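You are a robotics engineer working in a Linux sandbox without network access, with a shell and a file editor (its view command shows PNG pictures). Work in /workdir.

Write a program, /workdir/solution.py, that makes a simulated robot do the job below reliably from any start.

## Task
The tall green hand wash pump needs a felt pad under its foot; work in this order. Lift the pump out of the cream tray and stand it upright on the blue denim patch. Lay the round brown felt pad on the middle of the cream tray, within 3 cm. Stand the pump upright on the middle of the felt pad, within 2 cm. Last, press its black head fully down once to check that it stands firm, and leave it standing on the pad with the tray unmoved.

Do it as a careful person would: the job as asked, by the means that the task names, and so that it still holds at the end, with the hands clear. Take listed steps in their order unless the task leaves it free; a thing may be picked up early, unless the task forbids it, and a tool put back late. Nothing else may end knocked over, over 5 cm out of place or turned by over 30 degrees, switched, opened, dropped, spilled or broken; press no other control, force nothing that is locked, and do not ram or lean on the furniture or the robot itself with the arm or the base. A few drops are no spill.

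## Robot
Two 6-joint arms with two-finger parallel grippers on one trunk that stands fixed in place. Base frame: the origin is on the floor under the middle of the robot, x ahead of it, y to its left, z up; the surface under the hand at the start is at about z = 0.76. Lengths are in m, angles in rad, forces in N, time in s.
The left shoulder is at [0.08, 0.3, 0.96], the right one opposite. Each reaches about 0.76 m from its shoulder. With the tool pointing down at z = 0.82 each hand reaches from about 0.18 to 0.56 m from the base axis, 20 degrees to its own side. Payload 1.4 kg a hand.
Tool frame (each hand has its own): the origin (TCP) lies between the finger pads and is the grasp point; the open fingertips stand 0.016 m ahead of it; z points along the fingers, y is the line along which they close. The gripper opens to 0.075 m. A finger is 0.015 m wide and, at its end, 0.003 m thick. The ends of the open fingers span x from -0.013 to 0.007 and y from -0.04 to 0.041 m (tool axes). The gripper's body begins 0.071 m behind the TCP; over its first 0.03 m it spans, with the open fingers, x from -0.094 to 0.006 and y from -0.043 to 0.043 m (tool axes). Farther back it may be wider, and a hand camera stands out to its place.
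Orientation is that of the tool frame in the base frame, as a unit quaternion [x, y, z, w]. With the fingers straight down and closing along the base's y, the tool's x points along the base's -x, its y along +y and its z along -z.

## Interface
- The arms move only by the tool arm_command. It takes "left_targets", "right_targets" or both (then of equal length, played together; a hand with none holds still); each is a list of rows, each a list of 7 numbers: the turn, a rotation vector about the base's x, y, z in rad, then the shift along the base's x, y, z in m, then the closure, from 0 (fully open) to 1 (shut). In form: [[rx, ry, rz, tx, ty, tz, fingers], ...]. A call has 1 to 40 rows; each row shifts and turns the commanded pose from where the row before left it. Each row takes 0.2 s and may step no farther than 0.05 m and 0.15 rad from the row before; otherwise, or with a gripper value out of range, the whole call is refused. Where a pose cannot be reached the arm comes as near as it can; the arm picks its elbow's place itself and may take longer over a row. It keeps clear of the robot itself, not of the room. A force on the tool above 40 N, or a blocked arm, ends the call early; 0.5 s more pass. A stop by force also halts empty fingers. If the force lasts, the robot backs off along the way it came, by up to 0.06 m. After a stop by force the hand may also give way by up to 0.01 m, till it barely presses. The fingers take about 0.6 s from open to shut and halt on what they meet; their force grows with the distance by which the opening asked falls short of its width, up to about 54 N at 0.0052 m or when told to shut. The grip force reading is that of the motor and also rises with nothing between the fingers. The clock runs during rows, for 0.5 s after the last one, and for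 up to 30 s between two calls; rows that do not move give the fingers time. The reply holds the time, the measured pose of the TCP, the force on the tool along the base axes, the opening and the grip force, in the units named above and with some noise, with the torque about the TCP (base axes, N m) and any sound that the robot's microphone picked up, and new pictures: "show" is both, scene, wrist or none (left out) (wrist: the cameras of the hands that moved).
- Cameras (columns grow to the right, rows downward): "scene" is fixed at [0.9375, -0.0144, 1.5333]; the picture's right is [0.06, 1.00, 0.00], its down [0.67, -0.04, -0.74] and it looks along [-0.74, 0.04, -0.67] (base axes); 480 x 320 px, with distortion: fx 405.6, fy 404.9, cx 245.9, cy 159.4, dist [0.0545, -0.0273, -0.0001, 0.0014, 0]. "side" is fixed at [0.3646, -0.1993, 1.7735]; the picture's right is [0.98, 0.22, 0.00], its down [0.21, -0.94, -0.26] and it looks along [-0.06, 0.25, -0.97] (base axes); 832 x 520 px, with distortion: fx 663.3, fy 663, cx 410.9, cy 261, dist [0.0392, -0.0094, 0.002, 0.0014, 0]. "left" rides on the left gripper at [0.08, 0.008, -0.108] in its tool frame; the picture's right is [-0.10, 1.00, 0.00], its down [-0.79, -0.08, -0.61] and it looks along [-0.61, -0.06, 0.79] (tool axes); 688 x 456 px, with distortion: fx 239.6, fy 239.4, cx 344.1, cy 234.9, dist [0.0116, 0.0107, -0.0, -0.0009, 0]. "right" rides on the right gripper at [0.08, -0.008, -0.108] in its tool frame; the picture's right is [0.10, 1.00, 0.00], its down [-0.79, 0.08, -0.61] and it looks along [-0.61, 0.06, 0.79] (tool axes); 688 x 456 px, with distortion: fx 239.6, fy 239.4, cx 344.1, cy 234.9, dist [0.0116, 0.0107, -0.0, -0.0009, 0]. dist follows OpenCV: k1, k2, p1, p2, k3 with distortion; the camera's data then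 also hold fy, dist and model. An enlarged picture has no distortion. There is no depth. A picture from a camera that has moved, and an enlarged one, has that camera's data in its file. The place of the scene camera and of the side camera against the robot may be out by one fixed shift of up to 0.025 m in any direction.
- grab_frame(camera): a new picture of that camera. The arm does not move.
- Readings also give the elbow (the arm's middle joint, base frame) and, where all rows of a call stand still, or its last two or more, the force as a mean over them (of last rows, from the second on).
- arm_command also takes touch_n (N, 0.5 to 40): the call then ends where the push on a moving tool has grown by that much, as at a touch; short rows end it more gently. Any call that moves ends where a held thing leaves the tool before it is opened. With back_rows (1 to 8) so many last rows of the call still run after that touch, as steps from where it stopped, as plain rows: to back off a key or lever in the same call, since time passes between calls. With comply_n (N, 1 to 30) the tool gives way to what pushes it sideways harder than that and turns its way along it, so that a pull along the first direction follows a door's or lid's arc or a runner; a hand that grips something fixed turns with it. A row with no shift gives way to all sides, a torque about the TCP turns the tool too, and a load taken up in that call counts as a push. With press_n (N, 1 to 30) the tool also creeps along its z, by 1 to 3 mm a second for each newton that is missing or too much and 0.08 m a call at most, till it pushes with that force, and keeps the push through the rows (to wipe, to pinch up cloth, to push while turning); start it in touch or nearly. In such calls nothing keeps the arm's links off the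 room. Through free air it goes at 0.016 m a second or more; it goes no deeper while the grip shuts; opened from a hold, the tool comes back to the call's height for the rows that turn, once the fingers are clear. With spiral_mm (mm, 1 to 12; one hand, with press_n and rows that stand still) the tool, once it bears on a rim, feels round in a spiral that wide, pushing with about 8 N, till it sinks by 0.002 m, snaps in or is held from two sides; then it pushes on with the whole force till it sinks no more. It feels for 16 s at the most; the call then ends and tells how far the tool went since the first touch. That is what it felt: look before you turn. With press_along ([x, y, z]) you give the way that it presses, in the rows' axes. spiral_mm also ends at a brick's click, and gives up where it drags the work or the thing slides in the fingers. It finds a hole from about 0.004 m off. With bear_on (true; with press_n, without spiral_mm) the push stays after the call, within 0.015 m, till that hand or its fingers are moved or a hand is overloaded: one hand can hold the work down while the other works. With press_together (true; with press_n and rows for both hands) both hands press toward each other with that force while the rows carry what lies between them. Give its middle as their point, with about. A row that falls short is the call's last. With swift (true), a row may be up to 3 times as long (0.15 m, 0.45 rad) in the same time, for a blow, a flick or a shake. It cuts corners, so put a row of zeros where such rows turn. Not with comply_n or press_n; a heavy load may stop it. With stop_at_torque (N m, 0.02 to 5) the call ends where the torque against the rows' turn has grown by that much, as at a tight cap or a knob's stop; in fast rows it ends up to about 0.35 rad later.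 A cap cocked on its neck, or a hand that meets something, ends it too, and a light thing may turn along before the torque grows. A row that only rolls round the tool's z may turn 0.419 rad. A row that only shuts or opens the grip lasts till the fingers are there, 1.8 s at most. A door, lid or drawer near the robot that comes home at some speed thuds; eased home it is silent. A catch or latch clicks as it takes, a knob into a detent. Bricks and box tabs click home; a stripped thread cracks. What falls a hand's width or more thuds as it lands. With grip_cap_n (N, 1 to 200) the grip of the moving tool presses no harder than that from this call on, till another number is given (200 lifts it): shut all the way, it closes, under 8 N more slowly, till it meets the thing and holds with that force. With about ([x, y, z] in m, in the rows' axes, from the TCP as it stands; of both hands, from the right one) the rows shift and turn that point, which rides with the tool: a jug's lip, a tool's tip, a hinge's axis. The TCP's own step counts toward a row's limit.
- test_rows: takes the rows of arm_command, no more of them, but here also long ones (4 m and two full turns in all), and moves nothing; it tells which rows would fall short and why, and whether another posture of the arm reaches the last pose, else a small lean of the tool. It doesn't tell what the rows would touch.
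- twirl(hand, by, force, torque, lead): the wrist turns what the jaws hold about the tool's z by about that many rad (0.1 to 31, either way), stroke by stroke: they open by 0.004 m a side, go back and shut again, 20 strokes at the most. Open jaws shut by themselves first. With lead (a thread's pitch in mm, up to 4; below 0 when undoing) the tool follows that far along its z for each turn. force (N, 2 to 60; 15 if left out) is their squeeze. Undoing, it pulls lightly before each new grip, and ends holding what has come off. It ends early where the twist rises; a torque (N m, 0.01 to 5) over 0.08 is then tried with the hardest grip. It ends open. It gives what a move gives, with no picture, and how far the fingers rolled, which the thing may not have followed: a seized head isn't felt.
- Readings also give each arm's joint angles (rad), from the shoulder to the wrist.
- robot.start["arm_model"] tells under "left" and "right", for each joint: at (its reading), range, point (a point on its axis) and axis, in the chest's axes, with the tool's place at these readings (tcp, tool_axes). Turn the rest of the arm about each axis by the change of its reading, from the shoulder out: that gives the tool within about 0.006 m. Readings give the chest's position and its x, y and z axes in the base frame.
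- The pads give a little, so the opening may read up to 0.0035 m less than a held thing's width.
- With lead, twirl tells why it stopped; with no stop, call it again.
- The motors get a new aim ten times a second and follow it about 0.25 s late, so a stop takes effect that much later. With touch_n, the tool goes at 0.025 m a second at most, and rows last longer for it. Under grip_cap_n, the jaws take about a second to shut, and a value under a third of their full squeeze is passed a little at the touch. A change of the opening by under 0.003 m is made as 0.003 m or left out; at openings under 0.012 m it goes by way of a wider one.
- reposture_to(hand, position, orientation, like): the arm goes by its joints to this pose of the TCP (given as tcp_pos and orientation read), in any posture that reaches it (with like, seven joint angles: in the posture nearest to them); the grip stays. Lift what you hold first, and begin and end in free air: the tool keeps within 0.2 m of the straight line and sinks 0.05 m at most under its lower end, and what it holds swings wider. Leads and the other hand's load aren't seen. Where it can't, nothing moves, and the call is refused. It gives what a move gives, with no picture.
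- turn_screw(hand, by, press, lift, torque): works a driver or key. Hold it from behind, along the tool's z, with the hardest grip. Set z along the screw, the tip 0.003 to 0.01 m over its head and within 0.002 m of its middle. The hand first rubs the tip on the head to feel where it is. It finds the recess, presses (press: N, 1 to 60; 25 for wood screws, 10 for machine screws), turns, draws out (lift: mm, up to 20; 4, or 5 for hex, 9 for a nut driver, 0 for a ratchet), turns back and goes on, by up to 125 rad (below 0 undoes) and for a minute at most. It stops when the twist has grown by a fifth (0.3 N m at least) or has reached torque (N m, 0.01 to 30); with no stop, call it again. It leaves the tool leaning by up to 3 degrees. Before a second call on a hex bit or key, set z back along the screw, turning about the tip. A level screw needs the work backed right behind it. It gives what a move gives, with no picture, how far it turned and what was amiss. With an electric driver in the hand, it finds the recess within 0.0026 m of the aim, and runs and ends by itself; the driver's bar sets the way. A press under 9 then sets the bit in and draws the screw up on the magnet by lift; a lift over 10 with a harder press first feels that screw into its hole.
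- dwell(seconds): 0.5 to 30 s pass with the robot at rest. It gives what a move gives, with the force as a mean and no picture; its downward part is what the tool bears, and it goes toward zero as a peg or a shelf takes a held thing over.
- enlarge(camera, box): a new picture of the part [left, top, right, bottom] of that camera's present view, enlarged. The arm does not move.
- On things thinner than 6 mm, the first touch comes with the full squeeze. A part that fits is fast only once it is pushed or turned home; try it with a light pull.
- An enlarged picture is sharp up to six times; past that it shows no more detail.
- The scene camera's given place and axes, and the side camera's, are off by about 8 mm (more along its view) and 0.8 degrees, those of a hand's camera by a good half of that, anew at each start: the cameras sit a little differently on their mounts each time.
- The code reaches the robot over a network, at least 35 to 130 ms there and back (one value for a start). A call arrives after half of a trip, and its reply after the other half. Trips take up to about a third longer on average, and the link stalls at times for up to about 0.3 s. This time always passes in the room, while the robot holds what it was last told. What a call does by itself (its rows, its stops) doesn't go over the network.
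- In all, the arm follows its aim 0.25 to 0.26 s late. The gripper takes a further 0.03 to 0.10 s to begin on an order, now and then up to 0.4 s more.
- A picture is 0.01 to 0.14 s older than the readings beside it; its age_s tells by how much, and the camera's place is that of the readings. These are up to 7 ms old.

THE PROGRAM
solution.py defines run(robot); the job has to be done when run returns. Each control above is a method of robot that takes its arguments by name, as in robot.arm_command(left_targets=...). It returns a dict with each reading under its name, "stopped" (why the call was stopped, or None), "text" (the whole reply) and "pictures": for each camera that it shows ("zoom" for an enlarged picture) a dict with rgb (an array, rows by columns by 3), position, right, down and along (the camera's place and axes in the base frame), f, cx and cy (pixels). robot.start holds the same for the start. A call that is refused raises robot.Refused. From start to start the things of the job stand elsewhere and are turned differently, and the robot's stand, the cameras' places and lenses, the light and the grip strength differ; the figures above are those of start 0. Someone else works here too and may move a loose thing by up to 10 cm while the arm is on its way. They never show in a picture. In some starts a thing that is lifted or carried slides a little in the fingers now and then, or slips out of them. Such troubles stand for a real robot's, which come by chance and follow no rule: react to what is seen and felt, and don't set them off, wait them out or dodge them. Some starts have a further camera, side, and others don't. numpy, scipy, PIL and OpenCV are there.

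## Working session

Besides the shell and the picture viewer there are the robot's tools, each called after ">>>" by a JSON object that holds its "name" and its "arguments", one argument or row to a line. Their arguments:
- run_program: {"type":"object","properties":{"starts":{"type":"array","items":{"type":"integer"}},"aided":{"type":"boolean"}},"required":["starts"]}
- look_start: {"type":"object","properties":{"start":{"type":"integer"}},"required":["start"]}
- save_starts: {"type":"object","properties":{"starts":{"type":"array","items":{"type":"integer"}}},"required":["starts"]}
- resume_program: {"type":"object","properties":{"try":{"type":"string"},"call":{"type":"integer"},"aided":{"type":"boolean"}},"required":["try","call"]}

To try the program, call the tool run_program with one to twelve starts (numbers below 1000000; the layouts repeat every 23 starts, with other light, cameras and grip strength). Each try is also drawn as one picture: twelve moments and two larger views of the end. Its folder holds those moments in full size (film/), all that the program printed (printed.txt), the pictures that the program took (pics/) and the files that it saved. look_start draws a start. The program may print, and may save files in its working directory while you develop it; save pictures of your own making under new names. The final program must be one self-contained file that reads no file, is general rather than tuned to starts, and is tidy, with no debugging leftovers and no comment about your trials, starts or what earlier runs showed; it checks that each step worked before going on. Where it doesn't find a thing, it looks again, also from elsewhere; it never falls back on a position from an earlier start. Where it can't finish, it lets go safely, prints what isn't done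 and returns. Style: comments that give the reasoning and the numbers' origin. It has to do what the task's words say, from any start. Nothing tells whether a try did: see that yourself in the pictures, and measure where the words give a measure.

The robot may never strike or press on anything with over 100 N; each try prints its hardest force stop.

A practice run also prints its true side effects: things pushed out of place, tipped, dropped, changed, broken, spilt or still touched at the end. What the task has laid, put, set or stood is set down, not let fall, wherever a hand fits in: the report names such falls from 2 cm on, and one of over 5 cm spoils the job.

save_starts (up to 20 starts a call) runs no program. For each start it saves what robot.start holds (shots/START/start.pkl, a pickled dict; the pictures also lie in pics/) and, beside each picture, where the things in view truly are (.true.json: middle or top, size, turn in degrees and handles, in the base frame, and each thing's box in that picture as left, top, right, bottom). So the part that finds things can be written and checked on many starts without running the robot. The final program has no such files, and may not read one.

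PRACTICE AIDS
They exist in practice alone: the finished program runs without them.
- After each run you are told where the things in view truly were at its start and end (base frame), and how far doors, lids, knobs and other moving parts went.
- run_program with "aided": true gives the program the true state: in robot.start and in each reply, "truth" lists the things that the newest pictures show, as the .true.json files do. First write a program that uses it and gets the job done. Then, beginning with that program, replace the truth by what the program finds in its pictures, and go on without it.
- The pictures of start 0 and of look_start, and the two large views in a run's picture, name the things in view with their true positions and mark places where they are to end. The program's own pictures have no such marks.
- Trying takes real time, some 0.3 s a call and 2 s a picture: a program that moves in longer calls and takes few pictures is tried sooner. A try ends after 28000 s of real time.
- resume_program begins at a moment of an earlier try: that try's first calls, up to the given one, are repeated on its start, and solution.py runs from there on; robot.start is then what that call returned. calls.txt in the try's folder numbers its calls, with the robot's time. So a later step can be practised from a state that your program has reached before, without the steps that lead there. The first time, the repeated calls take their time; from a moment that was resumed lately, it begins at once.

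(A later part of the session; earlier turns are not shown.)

View /workdir/runs/011_start0/film.png

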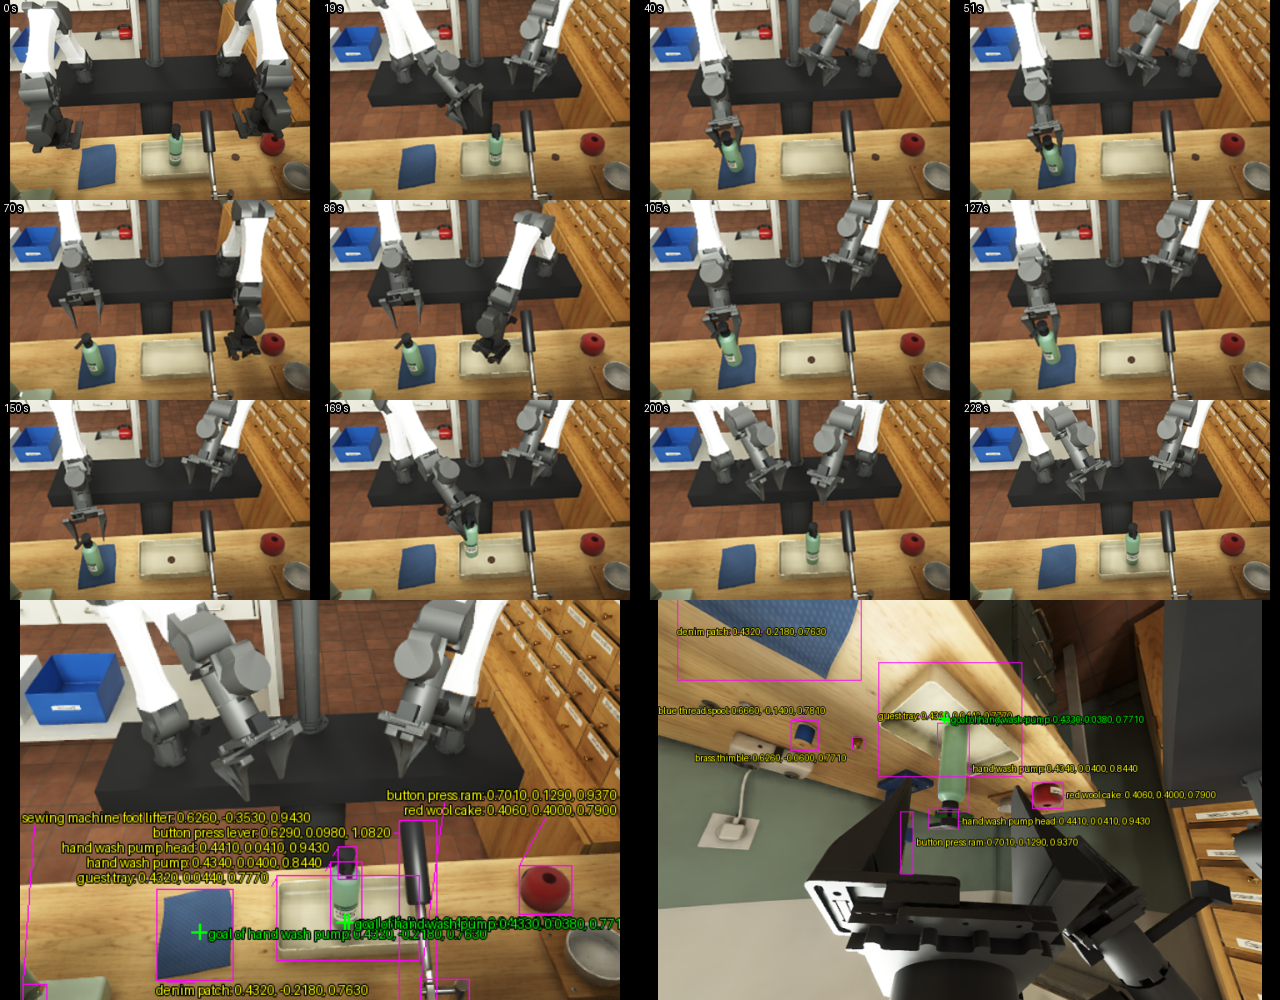

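```bash
cd /workdir; cut -c1-200 runs/011_start0/trace.txt | sed -n 150,235p
```

```text
82 r mv [ 3.9  4.1 57.8] at [ 452.1 -224.1  926.5] err [ 0.6  0.3 -0.7] [ 0.2 -0.3 -0.1] F [ 0.1  0.3 -5. ] w 45.9
83 PIC right pump [0.455, -0.215, 0.896] 2 pad [0.432, 0.038, 0.766] 0 head  -0.0 tray [0.432, 0.044, 0.777] 0 denim [0.432, -0.218, 0.763] None
     fit Pump 0.80/41 [ 448.5 -224.7  809.8] tilt [-1.8 -1. ] moved [ 0.4  0.7 -1.5]
     fit Pump 0.77/40 [ 448.6 -224.5  794.5] tilt [-1.5 -0.9] moved [ 0.5  0.9 -4.7]
     fit Pump 0.79/41 [ 448.6 -224.5  794.5] tilt [-1.5 -0.9] moved [0.5 0.9 7.2]
84 r mv [-20.  193.7   2. ] at [431.  -29.  932.2] err [-1.   1.4  3.7] [ 0.2 -0.1  0.5] F [-3.7 -3.2 -2.8] w 45.9
85 r mv [ 1.  -1.4 -3.7] at [432.7 -29.9 929.4] err [0.7 0.5 0.9] [ 0.1 -0.1 -0.3] F [ 0.1  0.3 -1. ] w 45.9
86 PIC right pump [0.431, -0.025, 0.897] 4 pad [0.432, 0.038, 0.766] 0 head  -0.0 tray [0.432, 0.044, 0.777] 0 denim [0.432, -0.218, 0.763] None
     fit Pump 0.80/41 [428.4 -34.2 813.2] tilt [-0.7 -0.8] moved [0.9 0.8 0.4]
     fit Pump 0.76/41 [428.4 -34.1 803.6] tilt [-0.6 -0.6] moved [0.9 0.9 2.8]
     fit Pump 0.69/36 [428.6 -33.9 789.6] tilt [-0.5 -0.5] moved [1.1 1.  0.7]
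== pad_off_middle
== watch
87 l mv [-3.9 -0.  -6.5] at [265.6 157.7 969.9] err [-1.2  0.3 -0.1] [ 0.2 -0.4 -0.3] F [ 1.6 -0.1  1.7] w 75.0
== find
88 PIC left pump [0.431, -0.025, 0.897] 4 pad [0.432, 0.038, 0.766] 0 head  -0.0 tray [0.432, 0.044, 0.777] 0 denim [0.432, -0.218, 0.763] None
     locate Pad 1.00/32 [429.9  38.2 763.7] tilt [ 0. -0.] moved [ 0.4 -0.3 -0. ] dtcp [ 0.1 -0.   0.2] [ 0. -0.  0.]
     locate Tray 0.83/77 [431.5  43.5 759.9] tilt [ 0. -0.] moved [ 0.1 -0.2  0. ] dtcp [ 0.   0.1 -0.2] [ 0.  -0.1 -0. ]
== carry
89 r mv [ 1.5  1.6 -1.3] at [432.4 -29.1 925.9] err [-1.7 -0.7 -2.1] [-0.3  0.3  0. ] F [-2.4 -2.9 -3.1] w 45.9
90 PIC right pump [0.43, -0.025, 0.894] 6 pad [0.432, 0.038, 0.766] 0 head  -0.0 tray [0.432, 0.044, 0.777] 0 denim [0.432, -0.218, 0.763] None
     fit Pump 0.75/38 [426.5 -34.9 809.7] tilt [0.2 0.2] moved [ 0.4  0.7 -0.2]
     fit Pump 0.79/42 [426.3 -34.9 801.3] tilt [ 0. -0.] moved [0.2 0.7 3.4]
     fit Pump 0.68/34 [426.4 -35.  783.6] tilt [-0.3 -0.3] moved [ 0.3  0.6 -2.4]
91 r mv [-0.2 59.4 10.7] at [434.1  29.7 939. ] err [ 1.9 -0.7  2.5] [ 0.2 -0.5 -0. ] F [-2.5 -4.9 -2.8] w 45.9
92 PIC right pump [0.432, 0.033, 0.906] 5 pad [0.432, 0.038, 0.766] 0 head  -0.0 tray [0.432, 0.044, 0.777] 0 denim [0.432, -0.218, 0.763] None
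     fit Pump 0.79/42 [429.9  23.4 814.8] tilt [-0.5  0.3] moved [ 0.1 -0.2  0.4]
     fit Pump 0.75/39 [430.3  23.6 803.1] tilt [-0.8  0.1] moved [ 0.4 -0.   0.7]
     fit Pump 0.62/32 [430.3  23.4 790.1] tilt [-0.6  0.2] moved [ 0.4 -0.2 -0.3]
93 r mv [ -2.   -0.2 -26.8] at [431.4  30.  912.2] err [-0.7  0.5 -0. ] [-0.2  0.2 -0.1] F [-0.5  0.2 -0.6] w 45.9
94 PIC left pump [0.429, 0.034, 0.879] 6 pad [0.432, 0.038, 0.766] 0 head  -0.0 tray [0.432, 0.044, 0.777] 0 denim [0.432, -0.218, 0.763] None
     locate Pump NOT FOUND moved [0. 0. 0.] dtcp [0. 0. 0.] [0. 0. 0.]
   >> Setback: the left camera can't see the held pump
== free_hands
== carry
95 r mv [-0.4 -0.3 24. ] at [431.   30.6 932. ] err [ 0.   0.9 -4.2] [-0.2  0.3  0.3] F [ 0.5  1.4 -5.3] w 45.9
96 r mv [-0.  -0.9  4.2] at [431.2  29.3 937. ] err [ 0.2 -0.4  0.8] [ 0.1  0.1 -0.1] F [ 1.7  1.1 -4.9] w 45.9
97 PIC right pump [0.428, 0.033, 0.903] 5 pad [0.432, 0.038, 0.766] 0 head  -0.0 tray [0.432, 0.044, 0.777] 0 denim [0.432, -0.218, 0.763] None
     fit Pump 0.83/44 [425.5  23.8 812.7] tilt [ 0.1 -0. ] moved [-0.1 -0.1 -0.1]
     fit Pump 0.67/35 [425.5  23.7 803.2] tilt [ 0.1 -0. ] moved [-0.1 -0.2  2.4]
     fit Pump 0.65/34 [425.5  23.8 788.5] tilt [ 0.1 -0.1] moved [-0.1 -0.1 -0.3]
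98 r mv [  22.8 -254.9   -0.6] at [ 455.2 -226.9  937.8] err [ 1.2 -1.3  1.4] [ 0.3 -0.2 -0.3] F [ 4.3  1.5 -1.8] w 45.9
99 PIC right pump [0.457, -0.217, 0.907] 4 pad [0.432, 0.038, 0.766] 0 head  -0.0 tray [0.432, 0.044, 0.777] 0 denim [0.432, -0.218, 0.763] None
     fit Pump 0.74/39 [ 447.6 -229.2  808.8] tilt [-0.3 -0.3] moved [-0.5 -0.9 -4.6]
     fit Pump 0.74/39 [ 447.6 -229.2  808.8] tilt [-0.3 -0.3] moved [-0.5 -0.9  7.4]
     fit Pump 0.69/35 [ 447.8 -229.   793.2] tilt [-0.3 -0.4] moved [-0.4 -0.7  3.8]
== set_down
100 r mv [ -0.5   2.3 -29.1] at [ 454.8 -225.8  909.5] err [-0.  -1.1  0.7] [-0.2 -0.  -0.1] F [ 0.  -0.3  0.4] w 45.9
101 r mv [  0.    1.1 -10.7] at [ 454.1 -224.   898.5] err [-0.7  0.6 -0.3] [-0.1  0.2  0.2] F [ 0.1 -0.8  0.9] w 45.9
102 r mv [ 0.  0. -2.] at [ 454.3 -224.   896. ] err [ 0.2 -0.  -0.5] [ 0.  -0.1 -0. ] F [ 0.3 -0.8 -0.9] w 45.9
103 r mv [ 0.  0. -2.] at [ 454.2 -224.1  894.4] err [-0.1 -0.1  0.4] [-0. -0.  0.] F [ 0.  -1.2 -0.5] w 45.9
104 r mv [ 0.  0. -2.] at [ 454.3 -223.9  892.7] err [0.1 0.2 0.3] [ 0.  0. -0.] F [ 0.6 -1.4  0.3] w 45.9
105 r mv [ 0.  0. -2.] at [ 454.8 -223.4  891.4] err [0.6 0.5 0.7] [ 0.1 -0.1  0.1] F [-0.3 -1.5  0.1] w 45.9
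106 r mv [ 0.  0. -2.] at [ 453.8 -223.8  888.8] err [-1.  -0.4 -0.6] [-0.1  0.1 -0. ] F [ 0.  -1.8  0.4] w 45.9
107 r mv [ 0.  0. -2.] at [ 454.4 -223.6  887.3] err [0.6 0.2 0.5] [ 0.1 -0.1  0. ] F [ 0.1 -1.3  0.4] w 45.9
108 r mv [ 0.  0. -2.] at [ 453.5 -223.4  884.4] err [-0.9  0.2 -1. ] [-0.1  0.1  0.1] F [-0.1 -0.7  0.3] w 45.9
109 r mv [ 0.  0. -2.] at [ 453.8 -223.5  882.7] err [ 0.4 -0.1  0.3] [-0. -0. -0.] F [-0.5 -1.4  0.5] w 45.9
110 r mv [ 0.  0. -2.] at [ 454.1 -223.5  881.5] err [ 0.3 -0.   0.8] [ 0.  -0.1  0. ] F [ 0.6 -1.1  0.4] w 45.9
111 r mv [ 0.  0. -2.] at [ 454.  -223.2  879. ] err [-0.1  0.4 -0.5] [-0.   0.1 -0. ] F [ 0.  -0.8 -0.2] w 45.9
112 r mv [ 0.  0. -2.] at [ 454.  -223.5  876.2] err [-0.  -0.3 -0.8] [-0.1 -0.  -0.1] F [ 0.5 -1.1  1.2] w 45.9
113 r mv [ 0.  0. -2.] at [ 453.8 -223.2  875.2] err [-0.2  0.3  1. ] [0.1 0.  0.1] F [ 0.1 -0.7 -0.8] w 45.9
114 r mv [ 0.  0. -2.] at [ 453.8 -223.3  873.6] err [ 0.1 -0.1  0.4] [ 0.  -0.1  0. ] F [-2.  -1.2 -0.8] w 45.9
115 r mv [ 0.  0. -2.] at [ 454.1 -223.   871.6] err [0.3 0.3 0. ] [ 0.  -0.1  0. ] F [-1.  -0.8  0. ] w 45.9
116 r mv [ 0.  0. -2.] at [ 454.7 -223.3  870.9] err [ 0.6 -0.3  1.3] [ 0.1 -0.1 -0.1] F [-0.2  0.3  0.6] w 45.9
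117 r mv [ 0.  0. -2.] at [ 455.7 -222.9  870.4] err [1.  0.4 1.5] [ 0.  -0.4  0. ] F [0.  0.4 1.1] w 45.9
== let_go
118 r mv [0. 0. 0.] at [ 455.3 -224.   868.7] err [-0.4 -1.2 -1.7] [ 0.  0. -0.] F [-0.1  1.   2.7] w 45.9
119 r grip 0.00 w 74.9 0.1 at [ 453.4 -223.7  865.7]
== back_off
120 r mv [-54.  -10.5   5. ] at [ 397.4 -235.5  867.5] err [-2.  -1.4 -3.1] [-0.4  1.1 -0. ] F [ 2.5  1.6 -1.8] w 74.9
121 r mv [-52.   -9.1  28.1] at [ 346.  -243.2  895.5] err [ 0.6  1.4 -0.1] [ 0.1 -0.3  0.1] F [ 3.8 -0.8 -0.2] w 74.9
122 l mv [ 0.   0.  25.3] at [266.  157.2 993.5] err [ 0.4 -0.6 -1.5] [ 0.   0.1 -0. ] F [-1.4 -0.4 -2.1] w 75.0
123 l grip 0.00 w 75.0 0.3 at [266.1 157.2 993.6]
== pump_to_pad
== grasp_pump
== find
124 PIC right pump [0.454, -0.218, 0.84] 1 pad [0.432, 0.038, 0.766] 0 head  -0.0 tray [0.432, 0.044, 0.777] 0 denim [0.432, -0.218, 0.763] None
     locate Pump 0.95/72 [ 445.8 -228.6  763.8] tilt [-0.  0.] moved [-2.7 -1.7  0. ] dtcp [-0.4 -0.1 -0.6] [-0.   0.1 -0. ]
125 r mv [-7.9 -5.3  3.8] at [ 337.9 -248.8  901.4] err [ 0.2 -0.2  2.6] [ 0.1 -0.5  0.2] F [ 2.7  1.9 -0.8] w 74.9
126 PIC right pump [0.454, -0.218, 0.84] 1 pad [0.432, 0.038, 0.766] 0 head  -0.0 tray [0.432, 0.044, 0.777] 0 denim [0.432, -0.218, 0.763] None
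     locate Pump 0.93/71 [ 445.9 -230.9  763.7] tilt [-0.  0.] moved [ 0.1 -2.2 -0. ] dtcp [0.1 0.1 0.1] [0. 0. 0.]
127 r mv [ 53.8   8.2 -32.7] at [ 391.6 -242.5  866.7] err [-0.2 -1.9 -2.1] [-0.2  0.2 -0.5] F [-2.7 -0.8  1.1] w 74.9
128 PIC right pump [0.454, -0.218, 0.84] 1 pad [0.432, 0.038, 0.766] 0 head  -0.0 tray [0.432, 0.044, 0.777] 0 denim [0.432, -0.218, 0.763] None
     locate Pump 0.95/72 [ 446.4 -228.6  763.7] tilt [-0. -0.] moved [ 0.5  2.3 -0. ] dtcp [ 0.2 -0.1  0.4] [-0. -0. -0.]
129 r mv [54.6 13.9  1.6] at [ 447.4 -226.9  870.3] err [1.  1.6 1.6] [0.2 0.1 0.2] F [-3.4 -0.3 -0.6] w 74.9
130 PIC right pump [0.454, -0.218, 0.84] 1 pad [0.432, 0.038, 0.766] 0 head  -0.0 tray [0.432, 0.044, 0.777] 0 denim [0.432, -0.218, 0.763] None
```

```bash
cd /workdir; cat dev/mp.py; python3 dev/mp.py 2 0.5 runs/011_start0/v081r.jpg runs/011_start0/v092r.jpg runs/011_start0/v094l.jpg runs/011_start0/v145l.jpg
```

```text
import sys,cv2,numpy as np,os
# montage: cols scale files...
cols=int(sys.argv[1]); sc=float(sys.argv[2]); ims=[]
for f in sys.argv[3:]:
    im=cv2.imread(f); im=cv2.resize(im,None,fx=sc,fy=sc,interpolation=cv2.INTER_AREA if sc<1 else cv2.INTER_CUBIC)
    cv2.putText(im,os.path.basename(f)[:-4],(5,16),0,0.5,(0,255,255),1); ims.append(im)
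H=max(i.shape[0] for i in ims);W=max(i.shape[1] for i in ims)
rows=(len(ims)+cols-1)//cols
M=np.zeros((rows*H,cols*W,3),np.uint8)
for k,i in enumerate(ims): M[k//cols*H:k//cols*H+i.shape[0],k%cols*W:k%cols*W+i.shape[1]]=i
cv2.imwrite('/workdir/dev/m.png',M);print(M.shape)
(912, 1376, 3)
```

View /workdir/dev/m.png

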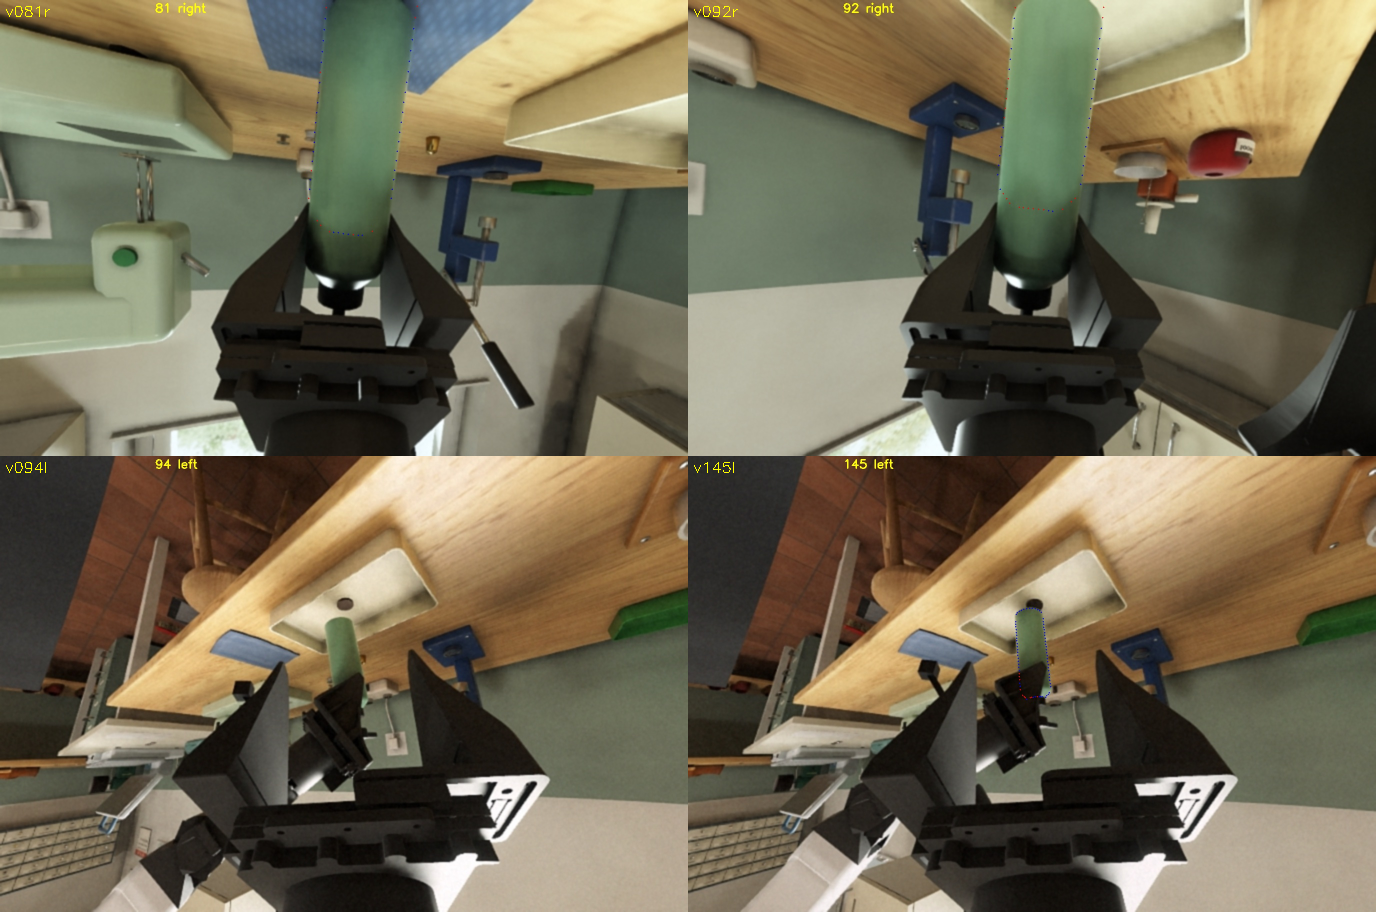

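```bash
cd /workdir; grep -n "==\|>>\|!!\|PIC" runs/011_start8/trace.txt | cut -c1-170 | sed -n 55,140p
```

```text
157:86 PIC right pump [0.489, 0.042, 0.911] 3 pad [0.49, 0.107, 0.766] 0 head  -0.0 tray [0.489, 0.106, 0.777] 0 denim [0.482, -0.168, 0.763] None
161:== pad_off_middle
162:== watch
164:== find
165:88 PIC left pump [0.489, 0.042, 0.911] 3 pad [0.49, 0.107, 0.766] 0 head  -0.0 tray [0.489, 0.106, 0.777] 0 denim [0.482, -0.168, 0.763] None
168:== carry
170:90 PIC right pump [0.49, 0.042, 0.911] 3 pad [0.49, 0.107, 0.766] 0 head  -0.0 tray [0.489, 0.106, 0.777] 0 denim [0.482, -0.168, 0.763] None
175:92 PIC right pump [0.49, 0.103, 0.904] 2 pad [0.49, 0.107, 0.766] 0 head  -0.0 tray [0.489, 0.106, 0.777] 0 denim [0.482, -0.168, 0.763] None
180:94 PIC left pump [0.49, 0.104, 0.881] 2 pad [0.49, 0.107, 0.766] 0 head  -0.0 tray [0.489, 0.106, 0.777] 0 denim [0.482, -0.168, 0.763] None
182:   >> Setback: the left camera can't see the held pump
183:== free_hands
184:== carry
187:97 PIC right pump [0.489, 0.106, 0.905] 2 pad [0.49, 0.107, 0.766] 0 head  -0.0 tray [0.489, 0.106, 0.777] 0 denim [0.482, -0.168, 0.763] None
192:99 PIC right pump [0.485, -0.172, 0.912] 2 pad [0.49, 0.107, 0.766] 0 head  -0.0 tray [0.489, 0.106, 0.777] 0 denim [0.482, -0.168, 0.763] None
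196:== set_down
217:== let_go
220:== back_off
225:== pump_to_pad
226:== grasp_pump
227:== find
228:126 PIC right pump [0.483, -0.175, 0.84] 0 pad [0.49, 0.107, 0.766] 0 head  -0.0 tray [0.489, 0.106, 0.777] 0 denim [0.482, -0.168, 0.763] None
231:128 PIC right pump [0.483, -0.175, 0.84] 0 pad [0.49, 0.107, 0.766] 0 head  -0.0 tray [0.489, 0.106, 0.777] 0 denim [0.482, -0.168, 0.763] None
234:130 PIC right pump [0.483, -0.175, 0.84] 0 pad [0.49, 0.107, 0.766] 0 head  -0.0 tray [0.489, 0.106, 0.777] 0 denim [0.482, -0.168, 0.763] None
237:132 PIC right pump [0.483, -0.175, 0.84] 0 pad [0.49, 0.107, 0.766] 0 head  -0.0 tray [0.489, 0.106, 0.777] 0 denim [0.482, -0.168, 0.763] None
241:135 PIC right pump [0.483, -0.175, 0.84] 1 pad [0.49, 0.107, 0.766] 0 head  -0.0 tray [0.489, 0.106, 0.777] 0 denim [0.482, -0.168, 0.763] None
245:== carry
246:   !! STOPPED stopped in row 8 (right hand): the held thing left the tool; the commanded pose is now the measured one
247:   >> Setback: the right arm was stopped: stopped in row 8 (right hand): the held thing left the tool; the commanded pose is now the measured one
248:== free_hands
252:== back_off
257:== pump_to_pad
258:== grasp_pump
259:== find
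260:143 PIC right pump [0.487, -0.175, 0.84] 2 pad [0.49, 0.107, 0.766] 0 head  -0.0 tray [0.489, 0.106, 0.777] 0 denim [0.482, -0.168, 0.763] None
263:145 PIC right pump [0.487, -0.175, 0.84] 2 pad [0.49, 0.107, 0.766] 0 head  -0.0 tray [0.489, 0.106, 0.777] 0 denim [0.482, -0.168, 0.763] None
266:147 PIC right pump [0.487, -0.175, 0.84] 2 pad [0.49, 0.107, 0.766] 0 head  -0.0 tray [0.489, 0.106, 0.777] 0 denim [0.482, -0.168, 0.763] None
269:149 PIC right pump [0.487, -0.175, 0.84] 2 pad [0.49, 0.107, 0.766] 0 head  -0.0 tray [0.489, 0.106, 0.777] 0 denim [0.482, -0.168, 0.763] None
273:152 PIC right pump [0.487, -0.175, 0.84] 2 pad [0.49, 0.107, 0.766] 0 head  -0.0 tray [0.489, 0.106, 0.777] 0 denim [0.482, -0.168, 0.763] None
277:== carry
278:   !! STOPPED stopped in row 8 (right hand): the held thing left the tool; the commanded pose is now the measured one
279:   >> Setback: the right arm was stopped: stopped in row 8 (right hand): the held thing left the tool; the commanded pose is now the measured one
280:== free_hands
284:== back_off
289:== pump_to_pad
290:== grasp_pump
291:== find
292:160 PIC right pump [0.481, -0.179, 0.84] 1 pad [0.49, 0.107, 0.766] 0 head  -0.0 tray [0.489, 0.106, 0.777] 0 denim [0.482, -0.168, 0.763] None
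295:162 PIC right pump [0.481, -0.179, 0.84] 1 pad [0.49, 0.107, 0.766] 0 head  -0.0 tray [0.489, 0.106, 0.777] 0 denim [0.482, -0.168, 0.763] None
298:164 PIC right pump [0.481, -0.179, 0.84] 1 pad [0.49, 0.107, 0.766] 0 head  -0.0 tray [0.489, 0.106, 0.777] 0 denim [0.482, -0.168, 0.763] None
301:166 PIC right pump [0.481, -0.179, 0.84] 1 pad [0.49, 0.107, 0.766] 0 head  -0.0 tray [0.489, 0.106, 0.777] 0 denim [0.482, -0.168, 0.763] None
305:169 PIC right pump [0.481, -0.181, 0.84] 1 pad [0.49, 0.107, 0.766] 0 head  -0.0 tray [0.489, 0.106, 0.777] 0 denim [0.482, -0.168, 0.763] None
309:== carry
311:171 PIC right pump [0.481, -0.177, 0.894] 1 pad [0.49, 0.107, 0.766] 0 head  -0.0 tray [0.489, 0.106, 0.777] 0 denim [0.482, -0.168, 0.763] None
317:174 PIC right pump [0.489, 0.037, 0.891] 2 pad [0.49, 0.107, 0.766] 0 head  -0.0 tray [0.489, 0.106, 0.777] 0 denim [0.482, -0.168, 0.763] None
321:== pad_off_middle
322:== watch
324:== find
325:176 PIC left pump [0.489, 0.037, 0.891] 2 pad [0.49, 0.107, 0.766] 0 head  -0.0 tray [0.489, 0.106, 0.777] 0 denim [0.482, -0.168, 0.763] None
328:== carry
332:180 PIC right pump [0.487, 0.037, 0.909] 1 pad [0.49, 0.107, 0.766] 0 head  -0.0 tray [0.489, 0.106, 0.777] 0 denim [0.482, -0.168, 0.763] None
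337:182 PIC right pump [0.49, 0.102, 0.909] 1 pad [0.49, 0.107, 0.766] 0 head  -0.0 tray [0.489, 0.106, 0.777] 0 denim [0.482, -0.168, 0.763] None
342:184 PIC left pump [0.488, 0.103, 0.881] 2 pad [0.49, 0.107, 0.766] 0 head  -0.0 tray [0.489, 0.106, 0.777] 0 denim [0.482, -0.168, 0.763] None
344:   >> Setback: the left camera can't see the held pump
345:== free_hands
346:== carry
349:187 PIC right pump [0.49, 0.103, 0.904] 2 pad [0.49, 0.107, 0.766] 0 head  -0.0 tray [0.489, 0.106, 0.777] 0 denim [0.482, -0.168, 0.763] None
355:190 PIC right pump [0.482, -0.181, 0.91] 2 pad [0.49, 0.107, 0.766] 0 head  -0.0 tray [0.489, 0.106, 0.777] 0 denim [0.482, -0.168, 0.763] None
359:== set_down
376:== let_go
379:== back_off
384:== pump_to_pad
385:== grasp_pump
386:== find
387:213 PIC right pump [0.482, -0.178, 0.84] 1 pad [0.49, 0.107, 0.766] 0 head  -0.0 tray [0.489, 0.106, 0.777] 0 denim [0.482, -0.168, 0.763] None
390:215 PIC right pump [0.482, -0.178, 0.84] 1 pad [0.49, 0.107, 0.766] 0 head  -0.0 tray [0.489, 0.106, 0.777] 0 denim [0.482, -0.168, 0.763] None
393:217 PIC right pump [0.482, -0.178, 0.84] 1 pad [0.49, 0.107, 0.766] 0 head  -0.0 tray [0.489, 0.106, 0.777] 0 denim [0.482, -0.168, 0.763] None
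396:219 PIC right pump [0.482, -0.178, 0.84] 1 pad [0.49, 0.107, 0.766] 0 head  -0.0 tray [0.489, 0.106, 0.777] 0 denim [0.482, -0.168, 0.763] None
400:222 PIC right pump [0.482, -0.179, 0.84] 1 pad [0.49, 0.107, 0.766] 0 head  -0.0 tray [0.489, 0.106, 0.777] 0 denim [0.482, -0.168, 0.763] None
404:== carry
406:224 PIC right pump [0.483, -0.179, 0.886] 2 pad [0.49, 0.107, 0.766] 0 head  -0.0 tray [0.489, 0.106, 0.777] 0 denim [0.482, -0.168, 0.763] None
412:227 PIC right pump [0.489, 0.035, 0.882] 2 pad [0.49, 0.107, 0.766] 0 head  -0.0 tray [0.489, 0.106, 0.777] 0 denim [0.482, -0.168, 0.763] None
416:== pad_off_middle
417:== watch
419:== find
420:229 PIC left pump [0.489, 0.035, 0.882] 2 pad [0.49, 0.107, 0.766] 0 head  -0.0 tray [0.489, 0.106, 0.777] 0 denim [0.482, -0.168, 0.763] None
423:== carry
```

View /workdir/runs/011_start8/film.png

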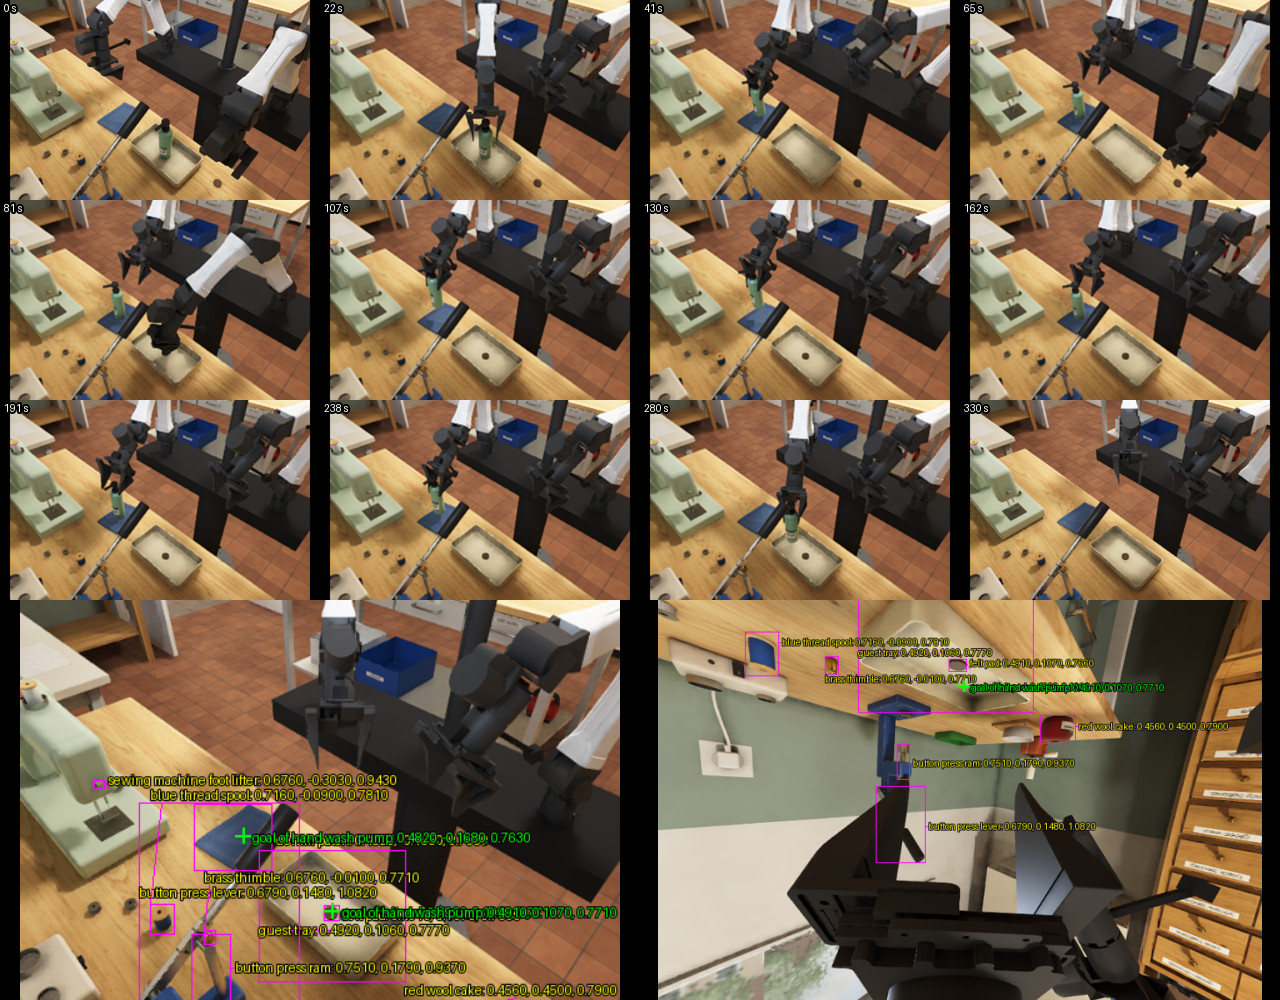

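```bash
cd /workdir; sed -n '237,256p;273,281p' runs/011_start8/trace.txt | cut -c1-180; echo ......; sed -n '423,480p' runs/011_start8/trace.txt | cut -c1-180; cat runs/011_start8/printed.txt | head -30
```

```text
132 PIC right pump [0.483, -0.175, 0.84] 0 pad [0.49, 0.107, 0.766] 0 head  -0.0 tray [0.489, 0.106, 0.777] 0 denim [0.482, -0.168, 0.763] None
     locate Pump 0.86/55 [ 497.  -167.5  763.9] tilt [-0.  0.] moved [-1.3  2.3  0. ] dtcp [ 0.   0.2 -0.5] [ 0.1  0.  -0. ]
133 r mv [-2.1  1.4 -0.1] at [ 499.1 -168.5  869.4] err [ 2.  -1.   0.5] [-0.1 -0.2  0. ] F [ 0.6 -0.3 -2.9] w 74.9
134 r grip 1.00 w 46.0 41.6 at [ 497.7 -168.   868.1]
135 PIC right pump [0.483, -0.175, 0.84] 1 pad [0.49, 0.107, 0.766] 0 head  -0.0 tray [0.489, 0.106, 0.777] 0 denim [0.482, -0.168, 0.763] None
     fit Pump 0.84/41 [ 498.7 -165.6  764.2] tilt [-0.4 -1.3] moved [1.6 1.8 0.3]
     fit Pump 0.76/39 [ 498.7 -165.5  756.4] tilt [-0.5 -1.3] moved [1.7 2.  4.4]
     fit Pump 0.78/39 [ 498.4 -165.1  733. ] tilt [-0.3 -1.4] moved [ 1.4  2.3 -6.9]
== carry
   !! STOPPED stopped in row 8 (right hand): the held thing left the tool; the commanded pose is now the measured one
   >> Setback: the right arm was stopped: stopped in row 8 (right hand): the held thing left the tool; the commanded pose is now the measured one
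== free_hands
137 r grip 1.00 w 25.8 39.9 at [ 507.7 -164.2  934.4]
137 r mv [0. 0. 0.] at [ 507.7 -164.2  934.4] err [-0.1 -0.1 -0.2] [-0.1 -0.  -0.1] F [0.5 0.8 0. ] w 25.8
138 r grip 0.00 w 74.9 0.1 at [ 507.6 -164.   934.4]
== back_off
139 r mv [-52.6 -16.    5. ] at [ 454.6 -180.1  935.8] err [-0.4 -0.1 -3.6] [0.  0.4 0.1] F [2.5 1.1 0.3] w 74.9
140 r mv [-52.3 -15.9  28.6] at [ 402.5 -196.3  964.4] err [ 0.1 -0.3 -0. ] [ 0.1 -0.2 -0.1] F [ 2.9 -0.2  0.3] w 74.9
141 l mv [ 0.   0.  -1.7] at [293.9 191.3 993.5] err [ 0.1  0.1 -1.5] [0.  0.1 0. ] F [ 1.3 -0.6  1.6] w 74.9
142 l grip 0.00 w 74.9 0.1 at [293.9 191.3 993.5]
152 PIC right pump [0.487, -0.175, 0.84] 2 pad [0.49, 0.107, 0.766] 0 head  -0.0 tray [0.489, 0.106, 0.777] 0 denim [0.482, -0.168, 0.763] None
     fit Pump 0.86/43 [ 500.3 -165.1  764.3] tilt [0.1 0.2] moved [-0.2  0.2  0.4]
     fit Pump 0.86/43 [ 500.3 -165.1  757.1] tilt [0.1 0.2] moved [-0.2  0.2  5.2]
     fit Pump 0.82/41 [ 500.2 -165.1  732.8] tilt [0.2 0.2] moved [-0.4  0.2 -7.1]
== carry
   !! STOPPED stopped in row 8 (right hand): the held thing left the tool; the commanded pose is now the measured one
   >> Setback: the right arm was stopped: stopped in row 8 (right hand): the held thing left the tool; the commanded pose is now the measured one
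== free_hands
154 r grip 1.00 w 24.3 38.7 at [ 510.5 -163.   932.2]
......
== carry
230 r mv [-0.8 -0.6  1. ] at [499.6  47.  916. ] err [-0.   1.6 -1.5] [ 0.  -0.   0.4] F [ 2.9  2.2 -2.2] w 45.2
231 PIC right pump [0.489, 0.036, 0.881] 1 pad [0.49, 0.107, 0.766] 0 head  -0.0 tray [0.489, 0.106, 0.777] 0 denim [0.482, -0.168, 0.763] None
     fit Pump 0.86/42 [498.9  47.  810.4] tilt [-0.  -0.1] moved [-0.   0.1 -0.1]
     fit Pump 0.82/41 [498.9  47.3 801.8] tilt [ 0.  -0.2] moved [0.  0.4 3.3]
     fit Pump 0.84/41 [498.7  46.8 785.9] tilt [0.1 0.1] moved [-0.2 -0.1 -0.5]
232 r mv [ 0.3 64.2  1.6] at [499.2 110.4 921.6] err [-0.8 -0.8  3.9] [ 0.2 -0.2  0.1] F [-4.2 -4.2 -2. ] w 45.2
233 r mv [ 0.8  0.8 -3.9] at [500.5 112.2 917.9] err [0.6 1.  0.2] [ 0.  -0.2 -0. ] F [-4.  -4.6 -2.1] w 45.2
234 PIC right pump [0.491, 0.101, 0.881] 1 pad [0.49, 0.107, 0.766] 0 head  -0.0 tray [0.489, 0.106, 0.777] 0 denim [0.482, -0.168, 0.763] None
     fit Pump 0.88/42 [500.4 111.7 811.9] tilt [-0.5 -0.1] moved [ 0.3 -0.3 -0.3]
     fit Pump 0.84/42 [500.6 111.8 803. ] tilt [-0.7 -0.2] moved [ 0.5 -0.2  2.8]
     fit Pump 0.84/41 [500.6 111.6 788.5] tilt [-0.5  0. ] moved [ 0.4 -0.5  0.3]
235 r mv [ -0.4  -0.6 -23.9] at [501.  110.4 893.6] err [ 0.9 -1.2 -0.4] [-0.2  0.4 -0.3] F [ 0.2 -0.3 -1. ] w 45.2
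236 PIC left pump [0.489, 0.101, 0.857] 2 pad [0.49, 0.107, 0.766] 0 head  -0.0 tray [0.489, 0.106, 0.777] 0 denim [0.482, -0.168, 0.763] None
     locate Pump 0.72/55 [468.   99.8 786.2] tilt [2.1 1.5] moved [-4.4 -5.9 -1.4] dtcp [ 0. -0.  0.] [-0. -0.  0.]
   >> spy [-4.2 -7.5 18.2] [-31.4  -9.6  -1.4] [2.1 1.5]
== set_down
237 r mv [ 0.4  4.8 -2.3] at [502.1 115.2 891.9] err [0.7 0.  0.5] [ 0.1 -0.   0.2] F [-0.2  0.4 -0.2] w 45.2
238 r mv [ -0.7  -0.  -10.5] at [501.5 114.9 880.4] err [ 0.1 -0.3 -1. ] [0.1 0.2 0.1] F [0.4 0.2 0.3] w 45.2
239 r mv [ 0.  0. -2.] at [501.7 115.2 880.3] err [0.3 0.3 1.9] [ 0.1 -0.2 -0.1] F [1.7 0.  0.4] w 45.2
240 r mv [ 0.  0. -2.] at [501.6 115.8 879.9] err [-0.1  0.6  1.6] [ 0.1 -0.1  0.1] F [-0.1 -0.2 -0.7] w 45.2
241 PIC left pump [0.493, 0.104, 0.844] 1 pad [0.491, 0.108, 0.766] 1 head  -0.0 tray [0.489, 0.106, 0.777] 0 denim [0.482, -0.168, 0.763] None
     locate Pump 0.84/64 [476.5 105.3 768.1] tilt [ 0.5 -0.8] moved [ 3.8 -3.3  0.1] dtcp [-0.  0. -0.] [0. 0. 0.]
   >> spy [ 4.4 -2.   0.1] [-27.6 -12.9  -5.9] [ 0.5 -0.8]
242 r mv [ 0.  0. 10.] at [501.3 115.  881. ] err [-0.3 -0.8 -8.9] [-0.   0.1 -0. ] F [ 0.5  0.6 -5.2] w 45.2
== set_down
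243 r mv [-5.   4.3 14.8] at [494.4 118.1 891.8] err [-2.  -1.3 -4. ] [-0.9  0.7 -0. ] F [-2.1 -3.4 -6.3] w 45.2
244 r mv [2.  1.3 4. ] at [497.9 119.2 897. ] err [ 1.6 -0.1  1.1] [ 0.3 -0.3  0.1] F [ 4.6  4.8 -3.4] w 45.2
245 r mv [ -1.6   0.1 -11.1] at [495.7 120.  894.8] err [-0.7  0.7  9. ] [ 0.4 -0.4 -0.2] F [-0.3 -0.5  0. ] w 45.2
246 r mv [ 0.  0. -2.] at [495.5 119.6 893.9] err [-0.2 -0.4  1.1] [ 0.  0. -0.] F [-0.1 -0.6  0.1] w 45.2
247 r mv [ 0.  0. -2.] at [495.6 120.1 890.3] err [ 0.   0.5 -1.6] [ 0.  0. -0.] F [-0.3 -0.4  0.3] w 45.2
248 r mv [ 0.  0. -2.] at [495.9 120.6 887.4] err [ 0.3  0.5 -0.9] [-0.  0.  0.] F [-0.9 -0.3  0.4] w 45.2
249 r mv [ 0.  0. -2.] at [495.5 120.3 885.7] err [-0.4 -0.3  0.3] [-0.2  0.1 -0.1] F [-0.2 -1.5  0.3] w 45.2
250 r mv [ 0.  0. -2.] at [495.8 120.7 884.2] err [0.3 0.4 0.5] [ 0.1 -0.1  0.2] F [ 2.5  1.5 -0.5] w 45.2
251 r mv [ 0.  0. -2.] at [495.7 120.4 882.8] err [-0.1 -0.3  0.6] [ 0.1  0.  -0.1] F [ 0.7 -0.7  0.6] w 45.2
252 r mv [ 0.  0. -2.] at [495.8 120.8 880.6] err [ 0.1  0.4 -0.2] [-0.1  0.1 -0. ] F [-0.7 -1.  -0.4] w 45.2
253 r mv [ 0.  0. -2.] at [496.3 121.3 880.4] err [0.5 0.5 1.9] [ 0.2 -0.4  0.1] F [ 0.5 -0.2 -0.1] w 45.2
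254 r mv [ 0.  0. -2.] at [496.8 121.8 880.4] err [0.6 0.6 2. ] [ 0.2 -0.3  0.1] F [-0.7  0.2  0.1] w 45.2
255 PIC left pump [0.489, 0.111, 0.844] 2 pad [0.491, 0.108, 0.766] 2 head  -0.0 tray [0.489, 0.106, 0.777] 0 denim [0.482, -0.168, 0.763] None
     locate Pump 0.72/55 [474.9 111.3 767.8] tilt [-0.8 -0.8] moved [ 0.6  0.  -0.2] dtcp [ 0. -0.  0.] [-0. -0. -0.]
   >> spy [ 2.7  4.  -0.2] [-27.  -12.8  -6.8] [-0.8 -0.8]
256 r mv [ 0.  0. 10.] at [496.7 121.8 881.1] err [-0.2 -0.1 -9.3] [-0.2  0.4 -0.1] F [-0.3 -0.5 -5.2] w 45.2
== set_down
257 r mv [-1.1 -2.5 15.6] at [493.7 116.5 892.4] err [-1.9 -2.7 -4.3] [-0.5  0.7  0. ] F [ 0.5  0.  -4.3] w 45.2
258 r mv [1.9 2.7 4.3] at [495.7 119.3 897.8] err [0.2 0.1 1.1] [-0.3 -0.1 -0. ] F [-1.6 -2.  -3.8] w 45.2
259 r mv [ -0.2  -0.1 -11.1] at [494.3 120.5 895.8] err [-1.2  1.3  9.1] [ 0.8 -0.7  0.2] F [-0.6  0.6 -1.4] w 45.2
260 r mv [ 0.  0. -2.] at [494.6 121.  894.6] err [0.2 0.4 0.8] [-0.1  0.1  0.1] F [-0.8  0.  -0.9] w 45.2
261 r mv [ 0.  0. -2.] at [494.5 120.9 891.8] err [-0.1 -0.1 -0.8] [-0.2  0.1 -0.1] F [ 0.4  0.4 -1. ] w 45.2
262 r mv [ 0.  0. -2.] at [494.5 120.8 888.4] err [ 0.  -0.1 -1.3] [-0.1  0.1  0.1] F [-0.7 -1.  -0.7] w 45.2
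263 r mv [ 0.  0. -2.] at [494.9 121.1 888. ] err [0.4 0.3 1.5] [ 0.2 -0.  -0.1] F [ 0.7  1.2 -1.1] w 45.2
264 r mv [ 0.  0. -2.] at [494.3 121.3 887. ] err [-0.6  0.2  1. ] [-0.1 -0.  -0.1] F [ 0.4  0.6 -0.7] w 45.2
265 PIC left pump [0.486, 0.11, 0.851] 2 pad [0.49, 0.107, 0.766] 0 head  -0.0 tray [0.489, 0.106, 0.777] 0 denim [0.482, -0.168, 0.763] None
     locate Pump 0.75/57 [477.6 107.4 768.8] tilt [ 1.3 -0.7] moved [ 5.8 -3.   0.8] dtcp [-0.  0. -0.] [ 0.  0. -0.]
   >> spy [5.4 0.1 0.8] [-21.2 -15.8 -12.3] [ 1.3 -0.7]
266 r mv [ 0.  0. 10.] at [492.8 119.5 884.2] err [ -1.5  -1.8 -12.8] [-0.6  1.  -0.1] F [-0.6 -0.9 -4. ] w 45.2
== let_go
267 r mv [0. 0. 0.] at [490.4 117.6 880.1] err [-2.5 -2.  -4.1] [-0.9  0.8  0.2] F [-1.  -1.2 -2.8] w 45.2
268 r grip 0.00 w 74.9 0.1 at [491.7 118.7 882.7]
Setback: the left camera can't see the held pump
Setback: the right arm was stopped: stopped in row 8 (right hand): the held thing left the tool; the commanded pose is now the measured one
Setback: the right arm was stopped: stopped in row 8 (right hand): the held thing left the tool; the commanded pose is now the measured one
Setback: the left camera can't see the held pump
Setback: the pump isn't standing upright on the pad
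Not done: pump_to_pad
calls 277 pics 70 time 329.7
```

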